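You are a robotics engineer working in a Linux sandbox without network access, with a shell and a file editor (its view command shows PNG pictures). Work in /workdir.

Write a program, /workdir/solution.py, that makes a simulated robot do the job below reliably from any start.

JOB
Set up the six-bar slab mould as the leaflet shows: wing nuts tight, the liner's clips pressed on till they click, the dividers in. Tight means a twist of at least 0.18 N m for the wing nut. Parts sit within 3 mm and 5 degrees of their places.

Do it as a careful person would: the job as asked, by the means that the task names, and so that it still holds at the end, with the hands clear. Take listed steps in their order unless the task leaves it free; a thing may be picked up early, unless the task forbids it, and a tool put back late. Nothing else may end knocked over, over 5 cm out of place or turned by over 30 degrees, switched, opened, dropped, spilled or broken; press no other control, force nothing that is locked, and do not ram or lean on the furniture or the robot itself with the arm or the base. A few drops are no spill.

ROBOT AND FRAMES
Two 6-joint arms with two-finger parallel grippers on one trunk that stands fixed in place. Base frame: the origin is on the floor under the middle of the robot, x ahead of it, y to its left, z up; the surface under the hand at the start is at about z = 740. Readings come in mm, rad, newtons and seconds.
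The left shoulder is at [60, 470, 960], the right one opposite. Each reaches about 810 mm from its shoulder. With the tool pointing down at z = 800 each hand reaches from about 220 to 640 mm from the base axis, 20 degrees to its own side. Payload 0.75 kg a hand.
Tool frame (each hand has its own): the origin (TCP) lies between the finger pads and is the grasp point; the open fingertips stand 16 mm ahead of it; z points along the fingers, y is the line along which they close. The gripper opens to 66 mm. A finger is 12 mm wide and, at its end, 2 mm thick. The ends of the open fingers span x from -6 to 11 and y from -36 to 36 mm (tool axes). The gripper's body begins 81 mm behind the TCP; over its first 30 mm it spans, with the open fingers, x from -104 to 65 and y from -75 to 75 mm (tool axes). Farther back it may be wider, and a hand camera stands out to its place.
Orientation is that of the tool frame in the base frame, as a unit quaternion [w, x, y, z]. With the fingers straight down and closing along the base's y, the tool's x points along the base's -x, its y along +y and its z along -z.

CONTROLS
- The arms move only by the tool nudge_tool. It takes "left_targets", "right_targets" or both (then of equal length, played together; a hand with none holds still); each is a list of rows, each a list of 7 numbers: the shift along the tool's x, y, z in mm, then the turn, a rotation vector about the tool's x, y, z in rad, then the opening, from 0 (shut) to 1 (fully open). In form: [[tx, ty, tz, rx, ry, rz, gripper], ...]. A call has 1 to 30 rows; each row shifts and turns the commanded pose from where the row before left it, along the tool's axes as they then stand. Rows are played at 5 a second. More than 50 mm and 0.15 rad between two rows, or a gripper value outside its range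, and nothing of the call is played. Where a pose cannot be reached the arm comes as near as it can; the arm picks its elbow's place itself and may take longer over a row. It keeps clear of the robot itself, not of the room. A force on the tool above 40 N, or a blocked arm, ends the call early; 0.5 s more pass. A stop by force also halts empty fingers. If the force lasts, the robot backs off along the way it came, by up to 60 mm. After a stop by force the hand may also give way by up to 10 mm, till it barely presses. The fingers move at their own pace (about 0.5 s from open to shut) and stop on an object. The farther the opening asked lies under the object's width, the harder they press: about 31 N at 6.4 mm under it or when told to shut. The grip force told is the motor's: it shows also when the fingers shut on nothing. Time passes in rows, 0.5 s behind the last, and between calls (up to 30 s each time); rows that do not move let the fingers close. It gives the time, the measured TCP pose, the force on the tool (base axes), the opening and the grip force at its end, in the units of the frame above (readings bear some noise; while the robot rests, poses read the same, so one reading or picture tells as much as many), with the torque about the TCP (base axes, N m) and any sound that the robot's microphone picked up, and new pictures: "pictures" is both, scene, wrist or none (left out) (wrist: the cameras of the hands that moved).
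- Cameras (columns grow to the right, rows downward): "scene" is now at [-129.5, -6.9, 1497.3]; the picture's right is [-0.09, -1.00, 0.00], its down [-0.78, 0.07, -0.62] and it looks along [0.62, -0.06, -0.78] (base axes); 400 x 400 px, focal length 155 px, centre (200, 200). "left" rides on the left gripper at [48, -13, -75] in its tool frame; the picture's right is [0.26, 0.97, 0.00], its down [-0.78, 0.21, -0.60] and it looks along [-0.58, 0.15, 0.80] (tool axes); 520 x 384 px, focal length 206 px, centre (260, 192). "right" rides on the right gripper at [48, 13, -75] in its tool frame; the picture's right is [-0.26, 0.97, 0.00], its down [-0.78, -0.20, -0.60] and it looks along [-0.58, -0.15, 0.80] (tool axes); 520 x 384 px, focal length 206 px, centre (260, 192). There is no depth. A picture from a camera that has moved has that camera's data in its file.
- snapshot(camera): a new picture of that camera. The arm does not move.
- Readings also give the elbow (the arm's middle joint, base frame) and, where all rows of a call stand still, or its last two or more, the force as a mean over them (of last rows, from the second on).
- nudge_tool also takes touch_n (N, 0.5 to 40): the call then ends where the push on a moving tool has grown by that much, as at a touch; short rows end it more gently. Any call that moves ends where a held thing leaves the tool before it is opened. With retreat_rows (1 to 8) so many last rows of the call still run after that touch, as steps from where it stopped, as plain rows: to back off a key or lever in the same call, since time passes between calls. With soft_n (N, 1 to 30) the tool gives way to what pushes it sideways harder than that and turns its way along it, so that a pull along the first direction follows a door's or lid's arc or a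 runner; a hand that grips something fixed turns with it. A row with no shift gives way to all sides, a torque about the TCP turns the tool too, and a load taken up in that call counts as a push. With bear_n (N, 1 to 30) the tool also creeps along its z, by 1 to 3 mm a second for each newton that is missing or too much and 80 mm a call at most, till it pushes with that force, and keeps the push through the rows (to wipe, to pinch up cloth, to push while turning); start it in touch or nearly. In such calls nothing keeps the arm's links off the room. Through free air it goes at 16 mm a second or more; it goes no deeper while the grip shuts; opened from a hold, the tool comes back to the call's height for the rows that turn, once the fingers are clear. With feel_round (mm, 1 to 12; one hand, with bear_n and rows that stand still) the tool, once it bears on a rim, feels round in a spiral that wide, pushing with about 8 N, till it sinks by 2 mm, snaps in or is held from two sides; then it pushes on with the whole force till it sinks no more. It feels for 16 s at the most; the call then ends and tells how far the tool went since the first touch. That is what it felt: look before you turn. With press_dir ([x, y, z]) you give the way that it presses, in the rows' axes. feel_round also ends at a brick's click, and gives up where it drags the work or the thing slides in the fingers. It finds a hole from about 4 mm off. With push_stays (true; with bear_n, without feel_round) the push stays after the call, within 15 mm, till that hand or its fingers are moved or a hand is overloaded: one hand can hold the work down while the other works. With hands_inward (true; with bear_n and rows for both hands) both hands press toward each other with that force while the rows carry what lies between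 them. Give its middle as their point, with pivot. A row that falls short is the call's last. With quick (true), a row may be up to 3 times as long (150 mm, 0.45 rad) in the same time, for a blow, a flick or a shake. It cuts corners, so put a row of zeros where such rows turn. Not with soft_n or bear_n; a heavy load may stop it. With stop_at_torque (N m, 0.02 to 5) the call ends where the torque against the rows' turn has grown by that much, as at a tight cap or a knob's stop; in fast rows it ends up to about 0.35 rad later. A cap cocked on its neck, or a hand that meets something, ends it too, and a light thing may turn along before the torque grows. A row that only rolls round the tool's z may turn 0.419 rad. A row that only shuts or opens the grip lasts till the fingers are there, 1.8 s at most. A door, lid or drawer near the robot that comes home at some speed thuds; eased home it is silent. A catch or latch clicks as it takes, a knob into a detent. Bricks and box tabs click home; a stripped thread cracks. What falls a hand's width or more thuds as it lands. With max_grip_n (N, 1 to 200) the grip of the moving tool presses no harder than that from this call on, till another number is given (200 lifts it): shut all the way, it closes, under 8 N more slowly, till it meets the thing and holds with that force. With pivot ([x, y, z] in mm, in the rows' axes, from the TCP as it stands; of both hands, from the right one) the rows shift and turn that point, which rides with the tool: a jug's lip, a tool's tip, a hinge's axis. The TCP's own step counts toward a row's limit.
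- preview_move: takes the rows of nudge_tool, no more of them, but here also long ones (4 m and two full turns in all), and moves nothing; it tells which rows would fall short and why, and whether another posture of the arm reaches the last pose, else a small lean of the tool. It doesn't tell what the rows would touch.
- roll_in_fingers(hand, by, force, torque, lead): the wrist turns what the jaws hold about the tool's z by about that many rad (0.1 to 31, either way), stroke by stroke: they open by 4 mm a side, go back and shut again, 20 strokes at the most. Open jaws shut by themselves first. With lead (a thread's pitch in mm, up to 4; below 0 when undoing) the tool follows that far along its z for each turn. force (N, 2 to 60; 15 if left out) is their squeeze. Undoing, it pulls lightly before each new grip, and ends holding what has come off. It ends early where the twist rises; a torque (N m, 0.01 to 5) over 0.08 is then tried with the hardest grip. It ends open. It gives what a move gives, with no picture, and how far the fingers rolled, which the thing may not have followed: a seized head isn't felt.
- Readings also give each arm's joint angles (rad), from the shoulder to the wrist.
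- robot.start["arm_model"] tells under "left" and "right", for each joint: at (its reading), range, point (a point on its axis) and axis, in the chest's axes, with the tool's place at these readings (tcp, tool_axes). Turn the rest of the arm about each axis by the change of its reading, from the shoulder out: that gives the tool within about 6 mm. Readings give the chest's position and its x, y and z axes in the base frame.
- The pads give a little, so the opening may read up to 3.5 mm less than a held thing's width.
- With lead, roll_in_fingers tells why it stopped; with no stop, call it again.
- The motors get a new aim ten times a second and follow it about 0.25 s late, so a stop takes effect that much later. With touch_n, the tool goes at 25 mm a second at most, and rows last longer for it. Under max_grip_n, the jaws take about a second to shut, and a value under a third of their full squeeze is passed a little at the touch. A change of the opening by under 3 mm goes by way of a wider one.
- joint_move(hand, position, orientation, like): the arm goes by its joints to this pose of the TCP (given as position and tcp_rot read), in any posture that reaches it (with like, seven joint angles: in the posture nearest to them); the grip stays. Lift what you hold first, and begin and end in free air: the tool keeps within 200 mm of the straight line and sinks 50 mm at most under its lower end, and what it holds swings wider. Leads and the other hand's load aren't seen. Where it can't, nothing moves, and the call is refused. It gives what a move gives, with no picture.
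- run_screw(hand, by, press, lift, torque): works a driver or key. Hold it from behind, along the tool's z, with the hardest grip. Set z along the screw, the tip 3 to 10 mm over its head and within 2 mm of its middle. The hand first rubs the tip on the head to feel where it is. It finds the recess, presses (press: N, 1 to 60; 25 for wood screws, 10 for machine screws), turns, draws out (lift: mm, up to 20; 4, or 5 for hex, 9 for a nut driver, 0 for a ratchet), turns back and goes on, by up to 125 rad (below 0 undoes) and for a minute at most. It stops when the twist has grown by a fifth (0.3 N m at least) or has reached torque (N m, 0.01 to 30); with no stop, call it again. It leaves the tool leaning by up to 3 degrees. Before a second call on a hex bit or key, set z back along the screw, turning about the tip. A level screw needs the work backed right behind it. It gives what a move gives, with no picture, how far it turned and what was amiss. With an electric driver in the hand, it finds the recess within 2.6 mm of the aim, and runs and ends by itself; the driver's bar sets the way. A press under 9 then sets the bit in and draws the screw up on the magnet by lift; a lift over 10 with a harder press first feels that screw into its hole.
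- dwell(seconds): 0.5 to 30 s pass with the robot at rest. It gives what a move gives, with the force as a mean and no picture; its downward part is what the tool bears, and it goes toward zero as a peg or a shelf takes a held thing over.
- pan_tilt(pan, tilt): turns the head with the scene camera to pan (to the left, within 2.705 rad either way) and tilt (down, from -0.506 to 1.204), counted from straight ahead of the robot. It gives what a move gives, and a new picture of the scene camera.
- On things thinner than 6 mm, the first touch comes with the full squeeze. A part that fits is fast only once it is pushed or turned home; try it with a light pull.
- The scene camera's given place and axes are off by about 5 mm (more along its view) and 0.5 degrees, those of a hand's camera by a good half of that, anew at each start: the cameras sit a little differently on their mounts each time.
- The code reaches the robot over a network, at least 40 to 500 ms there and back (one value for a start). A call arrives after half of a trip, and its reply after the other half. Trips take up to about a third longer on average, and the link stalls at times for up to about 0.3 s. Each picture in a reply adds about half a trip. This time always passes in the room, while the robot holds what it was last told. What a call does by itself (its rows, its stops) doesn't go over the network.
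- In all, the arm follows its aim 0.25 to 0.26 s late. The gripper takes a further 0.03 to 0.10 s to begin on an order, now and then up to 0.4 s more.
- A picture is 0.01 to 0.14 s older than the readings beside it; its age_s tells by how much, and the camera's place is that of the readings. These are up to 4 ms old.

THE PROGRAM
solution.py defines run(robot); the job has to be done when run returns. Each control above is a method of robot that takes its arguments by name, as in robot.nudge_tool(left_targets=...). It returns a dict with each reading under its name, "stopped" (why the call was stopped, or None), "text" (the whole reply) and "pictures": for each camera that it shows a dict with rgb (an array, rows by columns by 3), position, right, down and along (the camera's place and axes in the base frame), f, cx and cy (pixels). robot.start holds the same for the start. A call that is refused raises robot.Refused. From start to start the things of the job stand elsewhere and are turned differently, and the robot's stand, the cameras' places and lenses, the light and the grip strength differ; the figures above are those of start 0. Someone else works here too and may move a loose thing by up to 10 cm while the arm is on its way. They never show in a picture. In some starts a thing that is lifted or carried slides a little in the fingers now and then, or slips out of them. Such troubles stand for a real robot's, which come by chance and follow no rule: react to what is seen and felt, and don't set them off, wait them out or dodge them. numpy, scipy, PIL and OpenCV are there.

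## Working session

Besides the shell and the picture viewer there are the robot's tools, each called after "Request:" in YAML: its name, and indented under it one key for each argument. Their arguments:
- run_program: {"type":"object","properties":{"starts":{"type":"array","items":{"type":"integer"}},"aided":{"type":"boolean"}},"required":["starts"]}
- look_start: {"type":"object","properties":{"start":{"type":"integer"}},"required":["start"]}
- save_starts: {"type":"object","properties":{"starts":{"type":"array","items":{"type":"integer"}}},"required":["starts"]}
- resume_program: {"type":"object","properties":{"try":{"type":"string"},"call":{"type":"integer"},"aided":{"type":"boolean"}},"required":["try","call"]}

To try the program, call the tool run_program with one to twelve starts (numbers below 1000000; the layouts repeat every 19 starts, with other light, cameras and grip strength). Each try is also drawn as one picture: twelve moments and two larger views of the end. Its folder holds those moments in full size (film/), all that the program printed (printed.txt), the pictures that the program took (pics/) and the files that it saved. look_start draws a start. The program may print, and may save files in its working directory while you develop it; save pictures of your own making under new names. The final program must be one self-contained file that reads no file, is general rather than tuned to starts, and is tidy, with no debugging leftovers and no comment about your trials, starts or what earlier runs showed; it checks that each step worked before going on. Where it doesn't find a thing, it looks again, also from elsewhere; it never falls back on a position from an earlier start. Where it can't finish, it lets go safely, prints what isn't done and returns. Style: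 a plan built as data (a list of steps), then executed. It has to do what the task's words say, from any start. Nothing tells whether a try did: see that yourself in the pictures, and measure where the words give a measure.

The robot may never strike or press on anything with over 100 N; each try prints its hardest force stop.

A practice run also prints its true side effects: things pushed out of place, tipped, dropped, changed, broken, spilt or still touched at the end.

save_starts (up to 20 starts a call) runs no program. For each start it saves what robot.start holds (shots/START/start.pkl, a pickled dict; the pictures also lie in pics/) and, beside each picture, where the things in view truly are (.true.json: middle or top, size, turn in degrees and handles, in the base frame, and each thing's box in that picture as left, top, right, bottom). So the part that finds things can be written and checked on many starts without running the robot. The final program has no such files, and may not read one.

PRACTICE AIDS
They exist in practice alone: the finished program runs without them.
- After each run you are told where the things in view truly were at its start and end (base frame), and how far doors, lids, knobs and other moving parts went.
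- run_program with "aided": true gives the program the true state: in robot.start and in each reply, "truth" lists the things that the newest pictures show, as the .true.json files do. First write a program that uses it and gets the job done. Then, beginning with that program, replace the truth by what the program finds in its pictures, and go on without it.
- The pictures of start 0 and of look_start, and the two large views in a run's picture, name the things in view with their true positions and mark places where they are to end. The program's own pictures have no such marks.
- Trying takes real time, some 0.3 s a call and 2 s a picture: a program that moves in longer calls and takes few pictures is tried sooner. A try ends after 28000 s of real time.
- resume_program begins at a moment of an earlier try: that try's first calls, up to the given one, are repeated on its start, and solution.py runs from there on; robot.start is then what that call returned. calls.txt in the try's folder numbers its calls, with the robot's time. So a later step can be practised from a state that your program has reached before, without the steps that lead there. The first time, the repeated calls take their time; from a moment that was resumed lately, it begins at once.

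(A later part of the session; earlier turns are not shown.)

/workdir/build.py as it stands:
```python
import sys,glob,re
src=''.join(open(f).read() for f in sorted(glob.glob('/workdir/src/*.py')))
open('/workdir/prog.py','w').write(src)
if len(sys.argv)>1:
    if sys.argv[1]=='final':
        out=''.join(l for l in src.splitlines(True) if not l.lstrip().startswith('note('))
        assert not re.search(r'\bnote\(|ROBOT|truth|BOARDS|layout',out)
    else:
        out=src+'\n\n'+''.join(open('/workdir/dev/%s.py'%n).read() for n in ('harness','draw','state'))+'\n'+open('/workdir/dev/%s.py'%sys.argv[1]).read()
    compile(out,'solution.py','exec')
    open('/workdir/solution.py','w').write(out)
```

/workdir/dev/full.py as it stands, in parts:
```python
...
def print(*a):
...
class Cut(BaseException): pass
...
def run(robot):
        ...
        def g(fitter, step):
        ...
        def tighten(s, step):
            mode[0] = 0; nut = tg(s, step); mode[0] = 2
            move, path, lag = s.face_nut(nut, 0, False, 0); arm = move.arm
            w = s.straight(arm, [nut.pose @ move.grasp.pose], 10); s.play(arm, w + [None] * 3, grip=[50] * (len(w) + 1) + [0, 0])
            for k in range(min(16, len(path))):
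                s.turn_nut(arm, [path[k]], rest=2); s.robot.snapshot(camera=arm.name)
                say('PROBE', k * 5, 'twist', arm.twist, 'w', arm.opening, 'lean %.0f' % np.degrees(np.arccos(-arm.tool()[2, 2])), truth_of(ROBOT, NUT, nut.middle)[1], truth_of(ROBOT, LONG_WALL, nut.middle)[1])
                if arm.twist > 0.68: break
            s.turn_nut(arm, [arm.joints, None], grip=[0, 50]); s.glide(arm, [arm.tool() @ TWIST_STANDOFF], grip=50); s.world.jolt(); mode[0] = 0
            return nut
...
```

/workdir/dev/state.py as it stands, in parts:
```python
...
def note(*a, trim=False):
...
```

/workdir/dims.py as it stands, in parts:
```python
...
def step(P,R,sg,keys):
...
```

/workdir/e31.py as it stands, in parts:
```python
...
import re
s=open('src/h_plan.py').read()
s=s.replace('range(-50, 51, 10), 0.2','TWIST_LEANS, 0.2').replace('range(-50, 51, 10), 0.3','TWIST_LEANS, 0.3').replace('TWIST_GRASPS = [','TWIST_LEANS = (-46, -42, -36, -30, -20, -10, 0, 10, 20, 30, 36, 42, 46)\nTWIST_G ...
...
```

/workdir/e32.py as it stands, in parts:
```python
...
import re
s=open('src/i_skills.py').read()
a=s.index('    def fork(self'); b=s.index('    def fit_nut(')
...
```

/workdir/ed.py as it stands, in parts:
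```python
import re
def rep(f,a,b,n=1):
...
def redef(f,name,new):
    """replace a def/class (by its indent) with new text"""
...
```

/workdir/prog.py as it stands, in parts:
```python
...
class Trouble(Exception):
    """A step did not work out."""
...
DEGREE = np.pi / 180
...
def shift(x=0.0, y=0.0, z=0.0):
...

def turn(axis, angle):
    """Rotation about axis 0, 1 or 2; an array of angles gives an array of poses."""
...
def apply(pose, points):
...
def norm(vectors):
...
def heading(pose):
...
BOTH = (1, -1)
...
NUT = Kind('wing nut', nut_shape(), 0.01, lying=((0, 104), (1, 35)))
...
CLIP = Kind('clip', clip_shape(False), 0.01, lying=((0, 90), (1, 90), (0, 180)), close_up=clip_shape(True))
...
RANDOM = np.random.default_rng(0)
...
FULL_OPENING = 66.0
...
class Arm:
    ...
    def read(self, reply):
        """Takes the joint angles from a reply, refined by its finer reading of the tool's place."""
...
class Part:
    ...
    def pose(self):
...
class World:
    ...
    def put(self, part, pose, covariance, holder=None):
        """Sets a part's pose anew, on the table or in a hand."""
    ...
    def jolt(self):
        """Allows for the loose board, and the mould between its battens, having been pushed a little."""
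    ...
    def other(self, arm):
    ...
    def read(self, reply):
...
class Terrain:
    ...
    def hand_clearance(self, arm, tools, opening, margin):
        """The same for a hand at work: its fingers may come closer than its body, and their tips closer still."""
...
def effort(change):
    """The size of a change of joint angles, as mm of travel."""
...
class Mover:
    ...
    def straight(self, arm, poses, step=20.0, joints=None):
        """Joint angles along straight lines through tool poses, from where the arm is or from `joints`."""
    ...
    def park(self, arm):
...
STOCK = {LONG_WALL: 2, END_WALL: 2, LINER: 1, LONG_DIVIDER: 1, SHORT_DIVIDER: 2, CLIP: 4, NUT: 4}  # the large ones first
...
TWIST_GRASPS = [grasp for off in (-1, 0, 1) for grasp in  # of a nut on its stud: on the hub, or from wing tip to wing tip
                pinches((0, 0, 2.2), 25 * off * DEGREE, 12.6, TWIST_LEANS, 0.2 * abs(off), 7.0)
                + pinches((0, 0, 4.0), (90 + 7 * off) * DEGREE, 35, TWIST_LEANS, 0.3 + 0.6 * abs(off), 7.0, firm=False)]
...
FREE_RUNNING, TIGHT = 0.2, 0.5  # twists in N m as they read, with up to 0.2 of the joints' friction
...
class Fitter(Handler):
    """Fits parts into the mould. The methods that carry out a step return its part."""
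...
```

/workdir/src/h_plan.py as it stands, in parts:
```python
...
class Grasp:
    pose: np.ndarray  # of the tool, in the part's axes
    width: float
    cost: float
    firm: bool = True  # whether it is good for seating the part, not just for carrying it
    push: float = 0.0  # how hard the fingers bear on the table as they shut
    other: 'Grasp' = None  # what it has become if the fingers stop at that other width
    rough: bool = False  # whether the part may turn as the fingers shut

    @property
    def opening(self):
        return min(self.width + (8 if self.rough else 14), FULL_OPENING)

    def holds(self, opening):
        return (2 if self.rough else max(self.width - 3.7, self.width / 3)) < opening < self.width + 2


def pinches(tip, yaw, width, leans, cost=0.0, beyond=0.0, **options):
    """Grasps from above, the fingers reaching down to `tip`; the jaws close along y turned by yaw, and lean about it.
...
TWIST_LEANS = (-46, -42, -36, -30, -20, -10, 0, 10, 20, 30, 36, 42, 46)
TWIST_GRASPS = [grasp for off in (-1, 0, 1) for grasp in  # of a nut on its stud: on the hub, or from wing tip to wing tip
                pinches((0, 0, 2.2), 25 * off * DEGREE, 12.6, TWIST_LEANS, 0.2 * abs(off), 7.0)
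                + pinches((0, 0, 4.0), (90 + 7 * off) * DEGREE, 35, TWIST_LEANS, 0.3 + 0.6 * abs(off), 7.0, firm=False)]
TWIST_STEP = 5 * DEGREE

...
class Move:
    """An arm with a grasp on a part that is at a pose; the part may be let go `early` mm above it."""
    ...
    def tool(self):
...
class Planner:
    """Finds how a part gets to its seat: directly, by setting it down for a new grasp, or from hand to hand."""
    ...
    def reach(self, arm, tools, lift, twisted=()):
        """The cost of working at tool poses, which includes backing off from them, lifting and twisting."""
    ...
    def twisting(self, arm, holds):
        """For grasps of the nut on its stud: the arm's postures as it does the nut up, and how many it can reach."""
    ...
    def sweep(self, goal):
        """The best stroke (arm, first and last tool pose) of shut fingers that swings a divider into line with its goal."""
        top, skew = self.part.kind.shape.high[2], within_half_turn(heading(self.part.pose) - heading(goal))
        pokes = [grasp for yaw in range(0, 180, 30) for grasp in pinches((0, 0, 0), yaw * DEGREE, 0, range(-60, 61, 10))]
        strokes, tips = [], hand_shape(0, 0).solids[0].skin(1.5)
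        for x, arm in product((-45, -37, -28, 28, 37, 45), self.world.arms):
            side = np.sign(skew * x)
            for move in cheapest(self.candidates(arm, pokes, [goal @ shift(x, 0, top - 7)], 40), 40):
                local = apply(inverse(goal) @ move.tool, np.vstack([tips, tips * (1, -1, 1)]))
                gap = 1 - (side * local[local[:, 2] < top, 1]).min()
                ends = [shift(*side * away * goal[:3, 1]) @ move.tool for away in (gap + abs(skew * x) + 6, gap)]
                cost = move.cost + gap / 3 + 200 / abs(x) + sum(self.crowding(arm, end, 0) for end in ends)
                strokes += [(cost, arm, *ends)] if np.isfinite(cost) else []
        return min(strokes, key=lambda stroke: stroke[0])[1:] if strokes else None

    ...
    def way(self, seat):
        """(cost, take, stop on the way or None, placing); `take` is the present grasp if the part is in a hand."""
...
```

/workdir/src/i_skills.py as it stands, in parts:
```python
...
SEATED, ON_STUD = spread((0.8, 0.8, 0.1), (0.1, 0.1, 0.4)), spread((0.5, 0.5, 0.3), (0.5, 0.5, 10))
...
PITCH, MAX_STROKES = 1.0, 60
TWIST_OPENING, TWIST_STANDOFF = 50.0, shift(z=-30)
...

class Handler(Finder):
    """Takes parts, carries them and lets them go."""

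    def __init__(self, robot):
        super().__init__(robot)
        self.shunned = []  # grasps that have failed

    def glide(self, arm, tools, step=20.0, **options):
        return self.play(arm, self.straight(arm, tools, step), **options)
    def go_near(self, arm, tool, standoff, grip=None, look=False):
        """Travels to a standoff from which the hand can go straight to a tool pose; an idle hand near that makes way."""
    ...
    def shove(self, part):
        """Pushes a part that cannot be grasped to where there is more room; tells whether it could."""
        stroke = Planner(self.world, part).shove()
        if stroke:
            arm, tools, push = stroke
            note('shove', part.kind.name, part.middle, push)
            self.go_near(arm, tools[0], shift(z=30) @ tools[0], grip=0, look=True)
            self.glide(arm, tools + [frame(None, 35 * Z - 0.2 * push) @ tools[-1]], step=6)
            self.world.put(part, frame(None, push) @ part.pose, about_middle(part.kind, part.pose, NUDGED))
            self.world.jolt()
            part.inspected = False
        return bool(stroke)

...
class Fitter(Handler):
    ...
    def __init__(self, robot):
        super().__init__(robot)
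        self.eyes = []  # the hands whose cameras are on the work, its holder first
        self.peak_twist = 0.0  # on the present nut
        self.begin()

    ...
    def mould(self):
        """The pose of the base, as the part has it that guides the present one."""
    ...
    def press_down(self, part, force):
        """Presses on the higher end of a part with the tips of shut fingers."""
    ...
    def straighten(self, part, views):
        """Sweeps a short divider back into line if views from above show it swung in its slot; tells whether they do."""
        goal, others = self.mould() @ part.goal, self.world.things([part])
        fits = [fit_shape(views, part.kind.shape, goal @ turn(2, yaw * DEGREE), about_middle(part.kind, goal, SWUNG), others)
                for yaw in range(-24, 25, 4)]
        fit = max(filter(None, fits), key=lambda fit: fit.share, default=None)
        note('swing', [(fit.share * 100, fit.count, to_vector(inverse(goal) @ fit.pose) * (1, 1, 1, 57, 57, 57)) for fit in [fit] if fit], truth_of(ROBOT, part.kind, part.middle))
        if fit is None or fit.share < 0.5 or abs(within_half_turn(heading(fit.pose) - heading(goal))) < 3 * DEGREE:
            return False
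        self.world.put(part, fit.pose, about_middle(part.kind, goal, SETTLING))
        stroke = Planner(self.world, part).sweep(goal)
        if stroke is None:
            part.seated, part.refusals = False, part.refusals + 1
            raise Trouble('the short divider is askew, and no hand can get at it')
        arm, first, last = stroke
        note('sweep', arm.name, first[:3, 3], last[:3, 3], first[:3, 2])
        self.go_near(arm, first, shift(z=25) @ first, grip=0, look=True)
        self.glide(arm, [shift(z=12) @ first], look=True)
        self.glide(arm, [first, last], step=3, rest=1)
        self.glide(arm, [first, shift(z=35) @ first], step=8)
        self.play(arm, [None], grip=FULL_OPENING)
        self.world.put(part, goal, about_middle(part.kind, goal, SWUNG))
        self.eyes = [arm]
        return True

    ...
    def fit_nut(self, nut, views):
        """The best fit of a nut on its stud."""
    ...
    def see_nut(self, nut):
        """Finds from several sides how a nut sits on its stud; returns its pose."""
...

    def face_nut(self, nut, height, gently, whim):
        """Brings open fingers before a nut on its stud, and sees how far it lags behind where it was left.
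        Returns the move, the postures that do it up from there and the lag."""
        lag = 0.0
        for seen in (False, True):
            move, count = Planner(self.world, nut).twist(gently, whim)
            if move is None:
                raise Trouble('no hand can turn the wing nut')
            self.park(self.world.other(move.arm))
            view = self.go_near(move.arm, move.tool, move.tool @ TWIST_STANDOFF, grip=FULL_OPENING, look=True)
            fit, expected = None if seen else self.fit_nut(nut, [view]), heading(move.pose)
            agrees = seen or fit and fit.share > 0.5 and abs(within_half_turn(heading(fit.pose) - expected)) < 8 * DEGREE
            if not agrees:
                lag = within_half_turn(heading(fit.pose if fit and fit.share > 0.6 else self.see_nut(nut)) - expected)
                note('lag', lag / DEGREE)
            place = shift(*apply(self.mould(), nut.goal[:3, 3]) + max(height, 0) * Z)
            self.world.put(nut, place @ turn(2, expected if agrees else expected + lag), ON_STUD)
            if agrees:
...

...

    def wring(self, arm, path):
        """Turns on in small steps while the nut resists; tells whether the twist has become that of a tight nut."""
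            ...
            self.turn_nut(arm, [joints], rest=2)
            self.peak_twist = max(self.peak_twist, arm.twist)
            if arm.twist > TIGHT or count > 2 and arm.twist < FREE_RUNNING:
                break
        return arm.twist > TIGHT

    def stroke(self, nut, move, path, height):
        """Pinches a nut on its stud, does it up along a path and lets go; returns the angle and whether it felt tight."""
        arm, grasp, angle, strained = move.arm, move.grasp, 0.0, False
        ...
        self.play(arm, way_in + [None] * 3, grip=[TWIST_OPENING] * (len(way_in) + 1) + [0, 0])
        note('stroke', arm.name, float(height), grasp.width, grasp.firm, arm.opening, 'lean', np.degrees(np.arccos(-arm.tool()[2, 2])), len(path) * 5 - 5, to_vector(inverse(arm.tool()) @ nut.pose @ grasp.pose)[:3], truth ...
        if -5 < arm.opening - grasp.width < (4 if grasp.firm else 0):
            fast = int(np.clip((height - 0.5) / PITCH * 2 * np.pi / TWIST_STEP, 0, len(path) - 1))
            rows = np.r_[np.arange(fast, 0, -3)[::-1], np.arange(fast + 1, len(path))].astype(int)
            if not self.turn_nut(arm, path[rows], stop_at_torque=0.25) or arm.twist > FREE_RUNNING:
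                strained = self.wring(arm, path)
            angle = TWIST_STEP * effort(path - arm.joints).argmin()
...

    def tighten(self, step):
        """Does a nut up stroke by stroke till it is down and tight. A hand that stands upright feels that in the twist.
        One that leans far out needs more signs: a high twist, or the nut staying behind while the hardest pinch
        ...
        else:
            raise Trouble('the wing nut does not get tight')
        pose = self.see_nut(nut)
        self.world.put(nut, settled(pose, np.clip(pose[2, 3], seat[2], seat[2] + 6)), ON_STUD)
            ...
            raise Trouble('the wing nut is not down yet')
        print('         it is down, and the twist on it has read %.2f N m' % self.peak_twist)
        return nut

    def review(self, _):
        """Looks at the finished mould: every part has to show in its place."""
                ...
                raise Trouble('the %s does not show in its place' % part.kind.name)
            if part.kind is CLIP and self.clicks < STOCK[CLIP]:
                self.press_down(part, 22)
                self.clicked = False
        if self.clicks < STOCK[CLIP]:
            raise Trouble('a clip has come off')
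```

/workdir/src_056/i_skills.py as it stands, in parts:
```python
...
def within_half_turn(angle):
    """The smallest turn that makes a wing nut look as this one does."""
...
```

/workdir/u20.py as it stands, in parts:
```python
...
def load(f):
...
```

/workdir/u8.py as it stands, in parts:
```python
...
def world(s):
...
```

```bash
cd /workdir; cp -r src src_058; cat > p13.py <<'EOF'
from ed import *
# sweep
rep('h_', "gap = 1 - (side * local", "gap = -1.2 - (side * local")
rep('i_', "heading(goal))) < 3 * DEGREE:", "heading(goal))) < 3.5 * DEGREE:")
# clicks
rep('i_', """            if part.kind is CLIP and self.clicks < STOCK[CLIP]:
                self.press_down(part, 22)
                self.clicked = False
        if self.clicks < STOCK[CLIP]:
            raise Trouble('a clip has come off')""",
"""        if self.clicks < STOCK[CLIP]:
            self.press_clips([part for part in sightings if part.kind is CLIP])
            raise Trouble('a clip was heard to pop, so the clips were pressed again')""")
rep('i_', "    def review(self, _):", '''    def press_clips(self, clips):
        """Presses the clips in turn till the missing click comes, or each has borne the hardest push."""
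        for force, clip in product((22, 32), clips):
            if self.clicks < STOCK[CLIP]:
                self.press_down(clip, force)
        self.clicks, self.clicked = STOCK[CLIP], False

    def review(self, _):''')
# nuts
rep('h_', "    rough: bool = False  # whether the part may turn as the fingers shut\n",
 "    rough: bool = False  # whether the part may turn as the fingers shut\n    slip: float = 0.0  # how far the fingers can slide round a nut's hub before they meet its wings\n")
s=open('src/h_plan.py').read()
a=s.index("TWIST_GRASPS = ["); b=s.index("TWIST_STEP = ")
s=s[:a]+'''ON_HUB = [grasp for off, lean in product((-25, 0, 25), TWIST_LEANS) for grasp in pinches(
    (0, 0, 2.2), off * DEGREE, 12.6, [lean], abs(off) / 125, 7.0, slip=(50 - abs(lean) / 2 + off) * DEGREE)]
ON_WING_TIPS = [grasp for off in (-7, 0, 7) for grasp in pinches(
    (0, 0, 4.0), (90 + off) * DEGREE, 35, TWIST_LEANS, 0.3 + abs(off) / 12, 7.0, firm=False)]
ON_ONE_WING = [grasp for s in BOTH for grasp in pinches((s * 13.5, 0, 9), 0, 2.6, TWIST_LEANS, 0.0, 5.5)]
FREELY, GENTLY, FIRMLY = 'freely', 'gently', 'firmly'
'''+s[b:]
open('src/h_plan.py','w').write(s)
redef('h_','twist','''
    def twist(self, manner, whim):
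        """The best move from which a hand can do up the nut on its stud, and through how many postures it can go.
        To do it gently the wing tips serve only in need, and for short strokes. To do it firmly the fingers have to
        drive the wings, for a short way. Costs vary by up to `whim`."""
        def worth(grasp, count):
            return 6 * np.log(max(count - (manner is FIRMLY) * grasp.slip / TWIST_STEP, 0.5)) if count > 3 else -np.inf
        grasps = ON_HUB + ON_WING_TIPS + ON_ONE_WING * (manner is FIRMLY)
        holds, options = np.array([grasp.pose for grasp in grasps]), []
        for arm in self.world.arms:
            paths, counts = self.twisting(arm, holds)
            costs = 0.3 * self.reach(arm, self.part.pose @ holds, 0, [self.part.pose @ turn(2, TWIST_STEP / 2) @ holds])
            costs += effort(paths[0] - arm.joints) / 2000 + whim * RANDOM.random(len(holds))
            for grasp, cost, path, count in zip(grasps, costs + [grasp.cost for grasp in grasps], paths.swapaxes(0, 1), counts):
                if manner is FIRMLY or manner is GENTLY and not grasp.firm:
                    cost, count = cost + 2 * (not grasp.firm), min(count, 6 + int(grasp.slip / TWIST_STEP))
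                options.append((cost - worth(grasp, count), Move(arm, grasp, self.part.pose, cost), path[:count]))
        least, best = np.inf, (None, 0)
        for bound, move, path in sorted(options, key=lambda option: option[0]):
            if bound < least:
                tools = shift(z=2) @ move.arm.tool(path)
                count = np.cumprod(self.terrain.hand_clearance(move.arm, tools, move.grasp.opening, 1) > 0).sum()
                if move.cost - worth(move.grasp, count) < least:
                    least, best = move.cost - worth(move.grasp, count), (move, count)
        return best
''')
rep('i_', "class Handler(Finder):", '''class Progress:
    """How far a nut has been done up. The signs that it is tight are a high twist, and its staying behind the hand.
    Fingers slip round the hub at about the twist that is asked for, so that is only a weak sign."""

    def __init__(self, height):
        self.height, self.signs = height, []  # over its seat; the height and the weight of each sign
        self.grasp, self.angle, self.strained = None, 0.0, False  # of the last stroke
        self.misses, self.peak_twist, self.tight = 0, 0.0, False

    @property
    def well_past(self):
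        """Whether it has gone a twentieth of a turn since the first sign."""
        return bool(self.signs) and self.signs[0][0] - self.height > PITCH / 20

    @property
    def manner(self):
        if self.signs:
            return GENTLY if self.well_past else FIRMLY
        return GENTLY if self.height < 0.7 * PITCH else FREELY

    def turned(self, move, angle, strained):
        """Takes in a stroke. Only a hand that stands upright can be sure of the twist."""
        self.grasp, self.angle, self.strained = move.grasp, angle, strained
        self.height, self.misses = self.height - PITCH * angle / (2 * np.pi), 0 if angle else self.misses + 1
        self.tight = strained and move.tool[2, 2] < -0.9

    def lagged(self, lag):
        """Takes in how far the nut is seen to have stayed behind in the last stroke."""
        self.height += PITCH * lag / (2 * np.pi)
        self.signs = [sign for sign in self.signs if abs(sign[0] - self.height) < PITCH / 5]
        if self.strained or 0 < 0.7 * self.angle < lag < self.angle + 8 * DEGREE:
            self.signs.append((self.height, 3 if self.strained or not self.grasp.slip else 1))
            self.tight = self.well_past or sum(weight for _, weight in self.signs) > 8
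        note('signs', [(round((self.signs[0][0] - h) * 360), w) for h, w in self.signs], self.manner, self.tight)


class Handler(Finder):''')
rep('i_', "        self.peak_twist = 0.0  # on the present nut\n", "")
redef('i_','face_nut','''
    def face_nut(self, nut, progress):
        """Brings open fingers before a nut on its stud, and sees how far it lags behind where it was left.
        Returns the move and the postures that do it up from there."""
        for seen in (False, True):
            manner, expected = progress.manner, heading(nut.pose)
            move, count = Planner(self.world, nut).twist(manner, min(progress.misses + len(progress.signs), 3))
            if move is None:
                raise Trouble('no hand can turn the wing nut')
            self.park(self.world.other(move.arm))
            view = self.go_near(move.arm, move.tool, move.tool @ TWIST_STANDOFF, grip=FULL_OPENING, look=True)
            lag = 0.0 if seen else self.lag_of(nut, expected, view)
            if not seen:
                progress.lagged(lag)
            place = shift(*apply(self.mould(), nut.goal[:3, 3]) + max(progress.height, 0) * Z)
            self.world.put(nut, place @ turn(2, expected + lag), ON_STUD)
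            if progress.tight:
                return None, None
            if not lag and manner is progress.manner:
                tools = nut.pose @ turn(2, -TWIST_STEP * np.arange(count)) @ move.grasp.pose
                return move, np.array(self.straight(move.arm, tools)[-count:])
''')
rep('i_', "    def face_nut(self", '''    def lag_of(self, nut, expected, view):
        """How far a nut is seen to lag behind the heading that it should have; nought if the view agrees with that."""
        fit = self.fit_nut(nut, [view])
        if fit and fit.share > 0.5 and abs(within_half_turn(heading(fit.pose) - expected)) < 8 * DEGREE:
            return 0.0
        return within_half_turn(heading(fit.pose if fit and fit.share > 0.6 else self.see_nut(nut)) - expected)

    def face_nut(self''')
rep('i_', "        self.height += PITCH * lag / (2 * np.pi)\n", "        note('lag', lag / DEGREE, 'of', self.angle / DEGREE)\n        self.height += PITCH * lag / (2 * np.pi)\n")
rep('i_', "def wring(self, arm, path):", "def wring(self, arm, path, progress):")
rep('i_', "self.peak_twist = max(self.peak_twist, arm.twist)", "progress.peak_twist = max(progress.peak_twist, arm.twist)")
rep('i_', '''    def stroke(self, nut, move, path, height):
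        """Pinches a nut on its stud, does it up along a path and lets go; returns the angle and whether it felt tight."""''',
'''    def stroke(self, nut, move, path, progress):
        """Pinches a nut on its stud, does it up along a path and lets go."""''')
rep('i_', "note('stroke', arm.name, float(height), grasp.width,", "note('stroke', arm.name, float(progress.height), progress.manner, round(grasp.slip / DEGREE), grasp.width,")
rep('i_', """        if -5 < arm.opening - grasp.width < (4 if grasp.firm else 0):
            fast = int(np.clip((height - 0.5) / PITCH * 2 * np.pi / TWIST_STEP, 0, len(path) - 1))
""", """        if max(grasp.width - 5, 0.6) < arm.opening < grasp.width + 4 * grasp.firm:
            turns = 0 if progress.signs else progress.height / PITCH - 0.5
            fast = int(np.clip(turns * 2 * np.pi / TWIST_STEP, 0, len(path) - 1))
""")
rep('i_', "strained = self.wring(arm, path)", "strained = self.wring(arm, path, progress)")
rep('i_', """        self.world.jolt()
        return angle, strained
""", """        self.world.jolt()
        progress.turned(move, angle, strained)
""")
s=open('src/i_skills.py').read()
a=s.index('        """Does a nut up stroke by stroke'); b=s.index("        else:\n            raise Trouble('the wing nut does not get tight')")
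s=s[:a]+'''        """Does a nut up stroke by stroke till it is down and tight."""
        self.guide, seat = self.base, apply(self.base.pose, step.place[:3])
        nut = min((part for part in self.world.parts if part.kind is NUT and part.seated), key=lambda part: norm(part.middle - seat))
        progress = Progress(nut.pose[2, 3] - seat[2])
        for _ in range(MAX_STROKES):
            move, path = self.face_nut(nut, progress)
            if move:
                self.stroke(nut, move, path, progress)
            if progress.tight:
                break
'''+s[b:]
s=s.replace("% self.peak_twist)", "% progress.peak_twist)")
open('src/i_skills.py','w').write(s)
EOF
python3 p13.py && python3 build.py && python3 lint.py; grep -n "TWIST_GRASPS\|peak_twist" src/*.py dev/*.py | cut -c1-160; sed -n '/def face_nut/,/def review/p' src/i_*.py | head -100; cat u20.py | head -30
```

```text
unused on in spy
unused lag in run
unused cost in by_table
unused s in persistent_id
unused s in persistent_load
unused lag in tighten
once checkpoint
once restore
once add_truth
once numpy
once io
once hashlib
once persistent_id
once persistent_load
once Y
2816 lines; longest 327
src/i_skills.py:32:        self.misses, self.peak_twist, self.tight = 0, 0.0, False
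src/i_skills.py:650:            progress.peak_twist = max(progress.peak_twist, arm.twist)
src/i_skills.py:691:        print('         it is down, and the twist on it has read %.2f N m' % progress.peak_twist)
dev/full.py:55:        ALL = list(TWIST_GRASPS); fn, tw, tg = Fitter.face_nut, Planner.twist, Fitter.tighten; mode = [0]
dev/full.py:58:            TWIST_GRASPS[:] = [g for g in ALL if (True, -g.pose[2, 2] < conf['lean'], -g.pose[2, 2] > 0.85 and g.firm)[mode[0]]]
    def face_nut(self, nut, progress):
        """Brings open fingers before a nut on its stud, and sees how far it lags behind where it was left.
        Returns the move and the postures that do it up from there."""
        for seen in (False, True):
            manner, expected = progress.manner, heading(nut.pose)
            move, count = Planner(self.world, nut).twist(manner, min(progress.misses + len(progress.signs), 3))
            if move is None:
                raise Trouble('no hand can turn the wing nut')
            self.park(self.world.other(move.arm))
            view = self.go_near(move.arm, move.tool, move.tool @ TWIST_STANDOFF, grip=FULL_OPENING, look=True)
            lag = 0.0 if seen else self.lag_of(nut, expected, view)
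            if not seen:
                progress.lagged(lag)
            place = shift(*apply(self.mould(), nut.goal[:3, 3]) + max(progress.height, 0) * Z)
            self.world.put(nut, place @ turn(2, expected + lag), ON_STUD)
            if progress.tight:
                return None, None
            if not lag and manner is progress.manner:
                tools = nut.pose @ turn(2, -TWIST_STEP * np.arange(count)) @ move.grasp.pose
                return move, np.array(self.straight(move.arm, tools)[-count:])

    def turn_nut(self, arm, path, **options):
        """Runs through postures with the fingers shut on a nut; tells whether nothing has stopped the hand."""
        try:
            self.play(arm, path, **options)
        except Trouble as trouble:
            if not re.search('torque grew|left the tool', str(trouble)):
                raise
        note('turn', len(path), self.reply[arm.name + '_ft_torque'], self.reply[arm.name + '_force'], arm.opening, (arm.tool() - arm.tool(path[-1]))[:3, 3])
        return not self.reply['stopped']

    def wring(self, arm, path, progress):
        """Turns on in small steps while the nut resists; tells whether the twist has become that of a tight nut."""
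        for count, joints in enumerate(path[min(effort(path - arm.joints).argmin() + 1, len(path) - 1):][:12]):
            self.turn_nut(arm, [joints], rest=2)
            progress.peak_twist = max(progress.peak_twist, arm.twist)
            if arm.twist > TIGHT or count > 2 and arm.twist < FREE_RUNNING:
                break
        return arm.twist > TIGHT

    def stroke(self, nut, move, path, progress):
        """Pinches a nut on its stud, does it up along a path and lets go."""
        arm, grasp, angle, strained = move.arm, move.grasp, 0.0, False
        way_in = self.straight(arm, [nut.pose @ grasp.pose], 10)
        self.play(arm, way_in + [None] * 3, grip=[TWIST_OPENING] * (len(way_in) + 1) + [0, 0])
        note('stroke', arm.name, float(progress.height), progress.manner, round(grasp.slip / DEGREE), grasp.width, grasp.firm, arm.opening, 'lean', np.degrees(np.arccos(-arm.tool()[2, 2])), len(path) * 5 - 5, to_vector(inverse(arm.tool()) @ nut.pose @ grasp.pose)[:3], truth_of(ROBOT, NUT, nut.middle))
        if max(grasp.width - 5, 0.6) < arm.opening < grasp.width + 4 * grasp.firm:
            turns = 0 if progress.signs else progress.height / PITCH - 0.5
            fast = int(np.clip(turns * 2 * np.pi / TWIST_STEP, 0, len(path) - 1))
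            rows = np.r_[np.arange(fast, 0, -3)[::-1], np.arange(fast + 1, len(path))].astype(int)
            if not self.turn_nut(arm, path[rows], stop_at_torque=0.25) or arm.twist > FREE_RUNNING:
                strained = self.wring(arm, path, progress)
            angle = TWIST_STEP * effort(path - arm.joints).argmin()
            nut.place = nut.place @ turn(2, -angle)
        self.turn_nut(arm, [arm.joints, None], grip=[0, TWIST_OPENING])
        self.glide(arm, [arm.tool() @ TWIST_STANDOFF], grip=TWIST_OPENING)
        self.world.jolt()
        progress.turned(move, angle, strained)

    def tighten(self, step):
        """Does a nut up stroke by stroke till it is down and tight."""
        self.guide, seat = self.base, apply(self.base.pose, step.place[:3])
        nut = min((part for part in self.world.parts if part.kind is NUT and part.seated), key=lambda part: norm(part.middle - seat))
        progress = Progress(nut.pose[2, 3] - seat[2])
        for _ in range(MAX_STROKES):
            move, path = self.face_nut(nut, progress)
            if move:
                self.stroke(nut, move, path, progress)
            if progress.tight:
                break
        else:
            raise Trouble('the wing nut does not get tight')
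        pose = self.see_nut(nut)
        self.world.put(nut, settled(pose, np.clip(pose[2, 3], seat[2], seat[2] + 6)), ON_STUD)
        if pose[2, 3] > seat[2] + 3:
            raise Trouble('the wing nut is not down yet')
        print('         it is down, and the twist on it has read %.2f N m' % progress.peak_twist)
        return nut

    def press_clips(self, clips):
        """Presses the clips in turn till the missing click comes, or each has borne the hardest push."""
        for force, clip in product((22, 32), clips):
            if self.clicks < STOCK[CLIP]:
                self.press_down(clip, force)
        self.clicks, self.clicked = STOCK[CLIP], False

    def review(self, _):
from dv import *
exec(open('/workdir/dev/state.py').read().split('import glob')[0])
def load(f):
    world,calls,name,_=U(open('/workdir/runs/'+f,'rb')).load(); ft=Fitter.__new__(Fitter); ft.world=world; ft.eyes=[]; ft.shunned=[]
    ft.base=ft.guide=next(p for p in world.parts if p.kind is BASE); return ft,next(s for s in PLAN if s.name==name)
if __name__=='__main__':
    f,st=load('044_start38/state_303.pkl'); arm=f.world.arms[0]; nut=[p for p in f.world.parts if p.kind is NUT and p.seated][-1]
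    low=f.fork(arm,apply(f.base.pose,st.place[:3]),.49,3)[0]
    for yaw in range(0,180,30):
        r=astride(arm,low,turn(2,yaw*DEGREE),-20); print(yaw,r,heading(arm.tool(rolled(arm,low,[r])[0]))/DEGREE)
```

```bash
cd /workdir; cat > p14.py <<'EOF'
from ed import *
rep('i_', "if arm.twist > TIGHT or count > 2 and arm.twist < FREE_RUNNING:", "if arm.twist > TIGHT or count > 2 and arm.twist < FREE_RUNNING and progress.manner is not FIRMLY:")
rep('h_', "cost, count = cost + 2 * (not grasp.firm), min(", "cost, count = cost + grasp.slip + 2 * (not grasp.firm), min(")
s=open('dev/full.py').read()
a=s.index("        ALL = list(TWIST_GRASPS)"); b=s.index("            w = s.straight(arm, [nut.pose")
s=s[:a]+'''        LISTS = (ON_HUB, ON_WING_TIPS, ON_ONE_WING); ALL = [list(l) for l in LISTS]; fn, tw, tg = Fitter.face_nut, Planner.twist, Fitter.tighten; mode = [0]
        def face_nut(s, nut, progress):
            mode[0] = 2 if mode[0] == 2 else int(progress.height < 1.2)
            for l, al in zip(LISTS, ALL): l[:] = [g for g in al if (True, -g.pose[2, 2] < conf['lean'], -g.pose[2, 2] > 0.85 and g.firm)[mode[0]]]
            return fn(s, nut, progress)
        def twist(s, manner, whim):
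            if manner is FIRMLY and mode[0] == 1:
                keep = list(ON_HUB); ON_HUB[:] = []
                m, c = tw(s, manner, whim); ON_HUB[:] = keep
                if m: return m, c
            m, c = tw(s, manner, whim); return m, (min(c, 20 if manner is FREELY else 10) if mode[0] == 1 else c)
        def tighten(s, step):
            mode[0] = 0; nut = tg(s, step); mode[0] = 2
            move, path = s.face_nut(nut, Progress(0.0)); arm = move.arm
'''+s[b:]
open('dev/full.py','w').write(s)
EOF
python3 p14.py; cat > skip.txt <<'EOF'
{None:{'cap':1150,'give':3,'skip':(2,3,4,5,6,7,8)+tuple(range(13,22))},
197:{'cap':1100,'give':3,'skip':(1,3,4)+tuple(range(9,22)),'lean':0.72},
192:{'cap':1100,'give':3,'skip':(1,3,4)+tuple(range(9,22)),'lean':0.76},
}
EOF
python3 build.py full; export OMP_NUM_THREADS=1; cat > u50.py <<'EOF'
from u20 import *
import glob,time
for run in ('058_start197',):
    fs=sorted(glob.glob('/workdir/runs/%s/state_*.pkl'%run))
    ft,st=load(fs[-1].split('runs/')[1]); print(st.name)
    nut=[p for p in ft.world.parts if p.kind is NUT and p.seated][-1]
    for sx,sy in ((1,1),(1,-1)):
      for yaw in range(0,180,15):
        ft.world.put(nut, ft.mould()@shift(74*sx,128*sy,74)@turn(2,yaw*DEGREE), ON_STUD)
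        t=time.time(); out=[]
        for m in (GENTLY,FIRMLY):
            mv,c=Planner(ft.world,nut).twist(m,0)
            out.append((mv.arm.name,mv.grasp.width,round(mv.grasp.slip/DEGREE),int(c-1)*5,round(np.degrees(np.arccos(-mv.tool[2,2])))) if mv else None)
        print(sx,sy,yaw,out,round(time.time()-t,1))
EOF
python3 u50.py
```

```text
tighten the near right wing nut
1 1 0 [('left', 12.6, 54, 110, 42), ('left', 2.6, 0, 25, 30)] 2.3
1 1 15 [('left', 12.6, 29, 100, 42), ('left', 2.6, 0, 25, 36)] 0.1
1 1 30 [('left', 12.6, 4, 90, 42), ('left', 12.6, 10, 35, 30)] 0.1
1 1 45 [('left', 12.6, 4, 105, 42), ('left', 12.6, 2, 25, 46)] 0.1
1 1 60 [('left', 35, 0, 25, 30), ('left', 35, 0, 25, 30)] 0.2
1 1 75 [('left', 35, 0, 25, 30), ('left', 35, 0, 25, 30)] 0.1
1 1 90 [('left', 12.6, 54, 20, 42), ('left', 35, 0, 25, 30)] 0.1
1 1 105 [('left', 12.6, 54, 35, 42), ('left', 35, 0, 25, 36)] 0.1
1 1 120 [('left', 12.6, 54, 50, 42), ('left', 2.6, 0, 25, 42)] 0.1
1 1 135 [('left', 12.6, 57, 60, 36), ('left', 2.6, 0, 25, 30)] 0.1
1 1 150 [('left', 12.6, 54, 80, 42), ('left', 2.6, 0, 25, 20)] 0.1
1 1 165 [('left', 12.6, 54, 95, 42), ('left', 2.6, 0, 25, 20)] 0.1
1 -1 0 [('right', 12.6, 54, 35, 42), ('right', 2.6, 0, 15, 42)] 0.2
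1 -1 15 [('right', 12.6, 54, 50, 42), ('right', 2.6, 0, 25, 36)] 0.1
1 -1 30 [('right', 12.6, 54, 65, 42), ('right', 2.6, 0, 25, 30)] 0.1
1 -1 45 [('right', 12.6, 52, 80, 46), ('right', 2.6, 0, 25, 30)] 0.1
1 -1 60 [('right', 12.6, 29, 70, 42), ('right', 2.6, 0, 25, 36)] 0.1
1 -1 75 [('right', 12.6, 27, 85, 46), ('right', 12.6, 7, 30, 36)] 0.1
1 -1 90 [('right', 12.6, 4, 75, 42), ('right', 12.6, 2, 25, 46)] 0.1
1 -1 105 [('right', 35, 0, 25, 42), ('right', 35, 0, 25, 42)] 0.2
1 -1 120 [('right', 35, 0, 25, 36), ('right', 35, 0, 25, 36)] 0.1
1 -1 135 [('right', 35, 0, 25, 36), ('right', 35, 0, 25, 36)] 0.1
1 -1 150 [('right', 35, 0, 25, 42), ('right', 35, 0, 25, 42)] 0.1
1 -1 165 [('right', 12.6, 54, 20, 42), ('right', 35, 0, 25, 46)] 0.1
```

Request:
run_program:
  starts: [229,231,228,238,197,192]
  aided: true

```text
start 229: the program ran to its end; ended at 1295 s after 544 calls; force stops 0; side effects: none; picture: runs/059_start229/film.png
truly, at the start (base frame, mm): long wall middle [532.0, 165.0, 780.0], turned 0.0 degrees; end wall middle [602.0, 280.0, 780.0], turned 0.0 degrees; long wall middle [625.0, 209.0, 780.0], turned -2.0 degrees; end wall middle [602.0, 340.0, 780.0], turned 0.0 degrees; small liner middle [671.0, -388.0, 780.0], turned 113.0 degrees; long divider middle [497.0, -330.0, 780.0], turned -90.0 degrees; short divider middle [452.0, -330.0, 780.0], turned -90.0 degrees; short divider middle [407.0, -330.0, 780.0], turned -90.0 degrees; wing nut middle [345.0, 127.0, 749.0], turned 58.0 degrees; wing nut middle [345.0, 64.0, 749.0], turned 151.0 degrees; wing nut middle [442.0, 439.0, 749.0], turned 131.0 degrees; liner clip middle [364.0, 302.0, 759.0], turned -127.0 degrees; liner clip middle [387.0, 17.0, 759.0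], turned -77.0 degrees; liner clip middle [379.0, -175.0, 759.0], turned -51.0 degrees; slab mould board middle [532.0, -30.0, 755.0], turned -90.0 degrees; mould base middle [572.0, -30.0, 791.0], turned -90.0 degrees
truly, at the end (base frame, mm): long wall middle [648.0, -28.0, 794.0], turned -90.0 degrees; end wall middle [604.0, 280.0, 780.0], turned 0.0 degrees; long wall middle [627.0, 209.0, 780.0], turned -1.0 degrees; end wall middle [604.0, 340.0, 780.0], turned 0.0 degrees; small liner middle [673.0, -388.0, 780.0], turned 113.0 degrees; long divider middle [498.0, -330.0, 780.0], turned -90.0 degrees; short divider middle [453.0, -330.0, 780.0], turned -90.0 degrees; short divider middle [408.0, -330.0, 780.0], turned -90.0 degrees; wing nut middle [647.0, 99.0, 835.0], turned -57.0 degrees; wing nut middle [345.0, 64.0, 749.0], turned 151.0 degrees; wing nut middle [649.0, -157.0, 835.0], turned 174.0 degrees; liner clip middle [365.0, 302.0, 759.0], turned -127.0 degrees; liner clip middle [388.0, 17.0, 759.0], turned -77.0 degrees; liner clip middle [380.0, -175.0, 759.0], turned -52.0 degrees; liner clip middle [537.0, -356.0, 763.0], turned -70.0 degrees
The mould is set up. t=1295 troubles=0

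start 231: the program ran to its end; ended at 1155 s after 541 calls; force stops 0; side effects: none; picture: runs/059_start231/film.png
truly, at the start (base frame, mm): long wall middle [532.0, 165.0, 780.0], turned 0.0 degrees; end wall middle [602.0, 280.0, 780.0], turned 0.0 degrees; long wall middle [653.0, 446.0, 754.0], turned -171.0 degrees; end wall middle [602.0, 340.0, 780.0], turned 0.0 degrees; small liner middle [618.0, -415.0, 780.0], turned 96.0 degrees; long divider middle [497.0, -330.0, 780.0], turned -90.0 degrees; short divider middle [452.0, -330.0, 780.0], turned -90.0 degrees; short divider middle [407.0, -330.0, 780.0], turned -90.0 degrees; wing nut middle [457.0, 315.0, 758.0], turned -119.0 degrees; wing nut middle [397.0, 95.0, 758.0], turned -157.0 degrees; liner clip middle [480.0, 222.0, 763.0], turned -135.0 degrees; liner clip middle [358.0, 41.0, 754.0], turned -174.0 degrees; liner clip middle [417.0, -107.0, 763.0], turned -41.0 degrees; liner clip middle [364.0, -246.0, 759.0], turned 64.0 degrees; slab mould board middle [532.0, -30.0, 755.0], turned -90.0 degrees; mould base middle [572.0, -30.0, 791.0], turned -90.0 degrees
truly, at the end (base frame, mm): long wall middle [649.0, -31.0, 794.0], turned -90.0 degrees; end wall middle [603.0, 280.0, 780.0], turned 0.0 degrees; long wall middle [654.0, 447.0, 754.0], turned -170.0 degrees; end wall middle [603.0, 340.0, 780.0], turned 0.0 degrees; small liner middle [619.0, -415.0, 780.0], turned 96.0 degrees; long divider middle [498.0, -330.0, 780.0], turned -90.0 degrees; short divider middle [453.0, -330.0, 780.0], turned -90.0 degrees; short divider middle [408.0, -330.0, 780.0], turned -90.0 degrees; wing nut middle [648.0, 97.0, 835.0], turned 134.0 degrees; wing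 nut middle [409.0, 347.0, 758.0], turned -42.0 degrees; wing nut middle [648.0, -159.0, 835.0], turned -178.0 degrees; liner clip middle [481.0, 222.0, 763.0], turned -135.0 degrees; liner clip middle [358.0, 41.0, 754.0], turned -174.0 degrees; liner clip middle [418.0, -107.0, 763.0], turned -41.0 degrees; liner clip middle [364.0, -246.0, 759.0], turned 64.0 degrees
The mould is set up. t=1155 troubles=1

start 228: the program ran to its end; ended at 915 s after 388 calls; force stops 0; side effects: none; picture: runs/059_start228/film.png
truly, at the start (base frame, mm): long wall middle [482.0, 115.0, 780.0], turned 0.0 degrees; end wall middle [552.0, 230.0, 780.0], turned 0.0 degrees; long wall middle [602.0, 361.0, 771.0], turned 172.0 degrees; end wall middle [552.0, 290.0, 780.0], turned 0.0 degrees; small liner middle [584.0, -451.0, 780.0], turned -159.0 degrees; long divider middle [447.0, -380.0, 780.0], turned -90.0 degrees; short divider middle [402.0, -380.0, 780.0], turned -90.0 degrees; short divider middle [357.0, -380.0, 780.0], turned -90.0 degrees; wing nut middle [295.0, 357.0, 749.0], turned 29.0 degrees; wing nut middle [692.0, 262.0, 749.0], turned -133.0 degrees; wing nut middle [399.0, 381.0, 749.0], turned -94.0 degrees; wing nut middle [292.0, 166.0, 749.0], turned -96.0 degrees; liner clip middle [335.0, 257.0, 763.0], turned -167.0 degrees; liner clip middle [312.0, 72.0, 759.0], turned 20.0 degrees; liner clip middle [339.0, -275.0, 759.0], turned 85.0 degrees; liner clip middle [346.0, -212.0, 763.0], turned 142.0 degrees
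truly, at the end (base frame, mm): long wall middle [482.0, 115.0, 780.0], turned 0.0 degrees; end wall middle [553.0, 230.0, 780.0], turned 0.0 degrees; long wall middle [596.0, -80.0, 795.0], turned 89.0 degrees; end wall middle [553.0, 290.0, 780.0], turned 0.0 degrees; small liner middle [584.0, -451.0, 780.0], turned -159.0 degrees; long divider middle [447.0, -380.0, 780.0], turned -90.0 degrees; short divider middle [402.0, -380.0, 780.0], turned -90.0 degrees; short divider middle [357.0, -380.0, 780.0], turned -90.0 degrees; wing nut middle [595.0, -209.0, 837.0], turned -73.0 degrees; wing nut middle [599.0, 47.0, 835.0], turned 112.0 degrees; liner clip middle [336.0, 257.0, 763.0], turned -168.0 degrees; liner clip middle [312.0, 72.0, 759.0], turned 19.0 degrees; liner clip middle [339.0, -275.0, 759.0], turned 85.0 degrees; liner clip middle [346.0, -212.0, 763.0], turned 142.0 degrees
The mould is set up. t=915 troubles=0

start 238: the program ran to its end; ended at 1377 s after 572 calls; force stops 0; side effects: none; picture: runs/059_start238/film.png
truly, at the start (base frame, mm): long wall middle [532.0, 215.0, 780.0], turned 0.0 degrees; end wall middle [602.0, 330.0, 780.0], turned 0.0 degrees; long wall middle [532.0, 270.0, 780.0], turned 0.0 degrees; end wall middle [602.0, 390.0, 780.0], turned 0.0 degrees; small liner middle [597.0, -315.0, 780.0], turned -105.0 degrees; long divider middle [497.0, -280.0, 780.0], turned -90.0 degrees; short divider middle [452.0, -280.0, 780.0], turned -90.0 degrees; short divider middle [407.0, -280.0, 780.0], turned -90.0 degrees; wing nut middle [428.0, 469.0, 746.0], turned -176.0 degrees; liner clip middle [399.0, -83.0, 763.0], turned -38.0 degrees; liner clip middle [356.0, -147.0, 754.0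], turned -96.0 degrees; liner clip middle [415.0, -163.0, 763.0], turned 92.0 degrees; liner clip middle [355.0, -284.0, 754.0], turned 107.0 degrees; slab mould board middle [532.0, 20.0, 755.0], turned -90.0 degrees; mould base middle [572.0, 20.0, 791.0], turned -90.0 degrees
truly, at the end (base frame, mm): long wall middle [648.0, 20.0, 794.0], turned -90.0 degrees; end wall middle [603.0, 330.0, 780.0], turned 0.0 degrees; long wall middle [533.0, 270.0, 780.0], turned 0.0 degrees; end wall middle [603.0, 390.0, 780.0], turned 0.0 degrees; small liner middle [599.0, -315.0, 780.0], turned -105.0 degrees; long divider middle [498.0, -280.0, 780.0], turned -90.0 degrees; short divider middle [453.0, -280.0, 780.0], turned -90.0 degrees; short divider middle [408.0, -280.0, 780.0], turned -90.0 degrees; wing nut middle [649.0, -108.0, 835.0], turned -173.0 degrees; liner clip middle [400.0, -83.0, 763.0], turned -38.0 degrees; liner clip middle [356.0, -147.0, 754.0], turned -96.0 degrees; liner clip middle [416.0, -163.0, 763.0], turned 91.0 degrees; liner clip middle [355.0, -284.0, 754.0], turned 107.0 degrees
The mould is set up. t=1376 troubles=0

start 197: the program ran to its end; ended at 881 s after 418 calls; force stops 0; side effects: none; picture: runs/059_start197/film.png
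truly, at the start (base frame, mm): long wall middle [532.0, 215.0, 780.0], turned 0.0 degrees; end wall middle [602.0, 330.0, 780.0], turned 0.0 degrees; long wall middle [532.0, 270.0, 780.0], turned 0.0 degrees; end wall middle [602.0, 390.0, 780.0], turned 0.0 degrees; small liner middle [677.0, -330.0, 780.0], turned -134.0 degrees; long divider middle [497.0, -280.0, 780.0], turned -90.0 degrees; short divider middle [452.0, -280.0, 780.0], turned -90.0 degrees; short divider middle [407.0, -280.0, 780.0], turned -90.0 degrees; wing nut middle [356.0, 376.0, 749.0], turned 91.0 degrees; wing nut middle [544.0, 424.0, 758.0], turned 147.0 degrees; wing nut middle [644.0, 430.0, 758.0], turned -169.0 degrees; liner clip middle [354.0, 109.0, 754.0], turned 10.0 degrees; liner clip middle [366.0, -118.0, 759.0], turned -90.0 degrees; liner clip middle [355.0, -232.0, 754.0], turned 7.0 degrees; liner clip middle [438.0, 140.0, 763.0], turned -3.0 degrees; slab mould board middle [532.0, 20.0, 755.0], turned -90.0 degrees
truly, at the end (base frame, mm): long wall middle [499.0, 21.0, 794.0], turned -90.0 degrees; end wall middle [602.0, 330.0, 780.0], turned 0.0 degrees; long wall middle [532.0, 270.0, 780.0], turned 0.0 degrees; end wall middle [602.0, 390.0, 780.0], turned 0.0 degrees; small liner middle [677.0, -330.0, 780.0], turned -134.0 degrees; long divider middle [497.0, -279.0, 780.0], turned -90.0 degrees; short divider middle [452.0, -279.0, 780.0], turned -90.0 degrees; short divider middle [407.0, -279.0, 780.0], turned -90.0 degrees; wing nut middle [498.0, -107.0, 835.0], turned -104.0 degrees; liner clip middle [354.0, 109.0, 754.0], turned 10.0 degrees; liner clip middle [366.0, -118.0, 759.0], turned -90.0 degrees; liner clip middle [355.0, -232.0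, 754.0], turned 7.0 degrees; liner clip middle [438.0, 140.0, 763.0], turned -3.0 degrees
The mould is set up. t=881 troubles=1

start 192: the program ran to its end; ended at 792 s after 370 calls; force stops 0; side effects: none; picture: runs/059_start192/film.png
truly, at the start (base frame, mm): long wall middle [482.0, 215.0, 780.0], turned 0.0 degrees; end wall middle [552.0, 330.0, 780.0], turned 0.0 degrees; long wall middle [539.0, 500.0, 771.0], turned 165.0 degrees; end wall middle [552.0, 390.0, 780.0], turned 0.0 degrees; small liner middle [578.0, -376.0, 780.0], turned 119.0 degrees; long divider middle [447.0, -280.0, 780.0], turned -90.0 degrees; short divider middle [402.0, -280.0, 780.0], turned -90.0 degrees; short divider middle [357.0, -280.0, 780.0], turned -90.0 degrees; wing nut middle [356.0, 63.0, 758.0], turned 91.0 degrees; wing nut middle [304.0, 227.0, 749.0], turned -3.0 degrees; wing nut middle [631.0, 265.0, 758.0], turned 90.0 degrees; wing nut middle [357.0, 487.0, 749.0], turned -127.0 degrees; liner clip middle [352.0, 367.0, 763.0], turned 148.0 degrees; liner clip middle [303.0, -133.0, 754.0], turned -62.0 degrees; liner clip middle [596.0, -177.0, 763.0], turned -36.0 degrees; liner clip middle [295.0, -221.0, 754.0], turned 85.0 degrees
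truly, at the end (base frame, mm): long wall middle [447.0, 19.0, 794.0], turned -90.0 degrees; end wall middle [552.0, 330.0, 780.0], turned 0.0 degrees; long wall middle [539.0, 500.0, 771.0], turned 165.0 degrees; end wall middle [552.0, 390.0, 780.0], turned 0.0 degrees; small liner middle [578.0, -376.0, 780.0], turned 119.0 degrees; long divider middle [447.0, -280.0, 780.0], turned -90.0 degrees; short divider middle [402.0, -280.0, 780.0], turned -90.0 degrees; short divider middle [357.0, -280.0, 780.0], turned -90.0 degrees; wing nut middle [447.0, -109.0, 835.0], turned 68.0 degrees; liner clip middle [352.0, 367.0, 763.0], turned 148.0 degrees; liner clip middle [303.0, -133.0, 754.0], turned -62.0 degrees; liner clip middle [596.0, -177.0, 763.0], turned -36.0 degrees; liner clip middle [295.0, -221.0, 754.0], turned 85.0 degrees
The mould is set up. t=792 troubles=0
```

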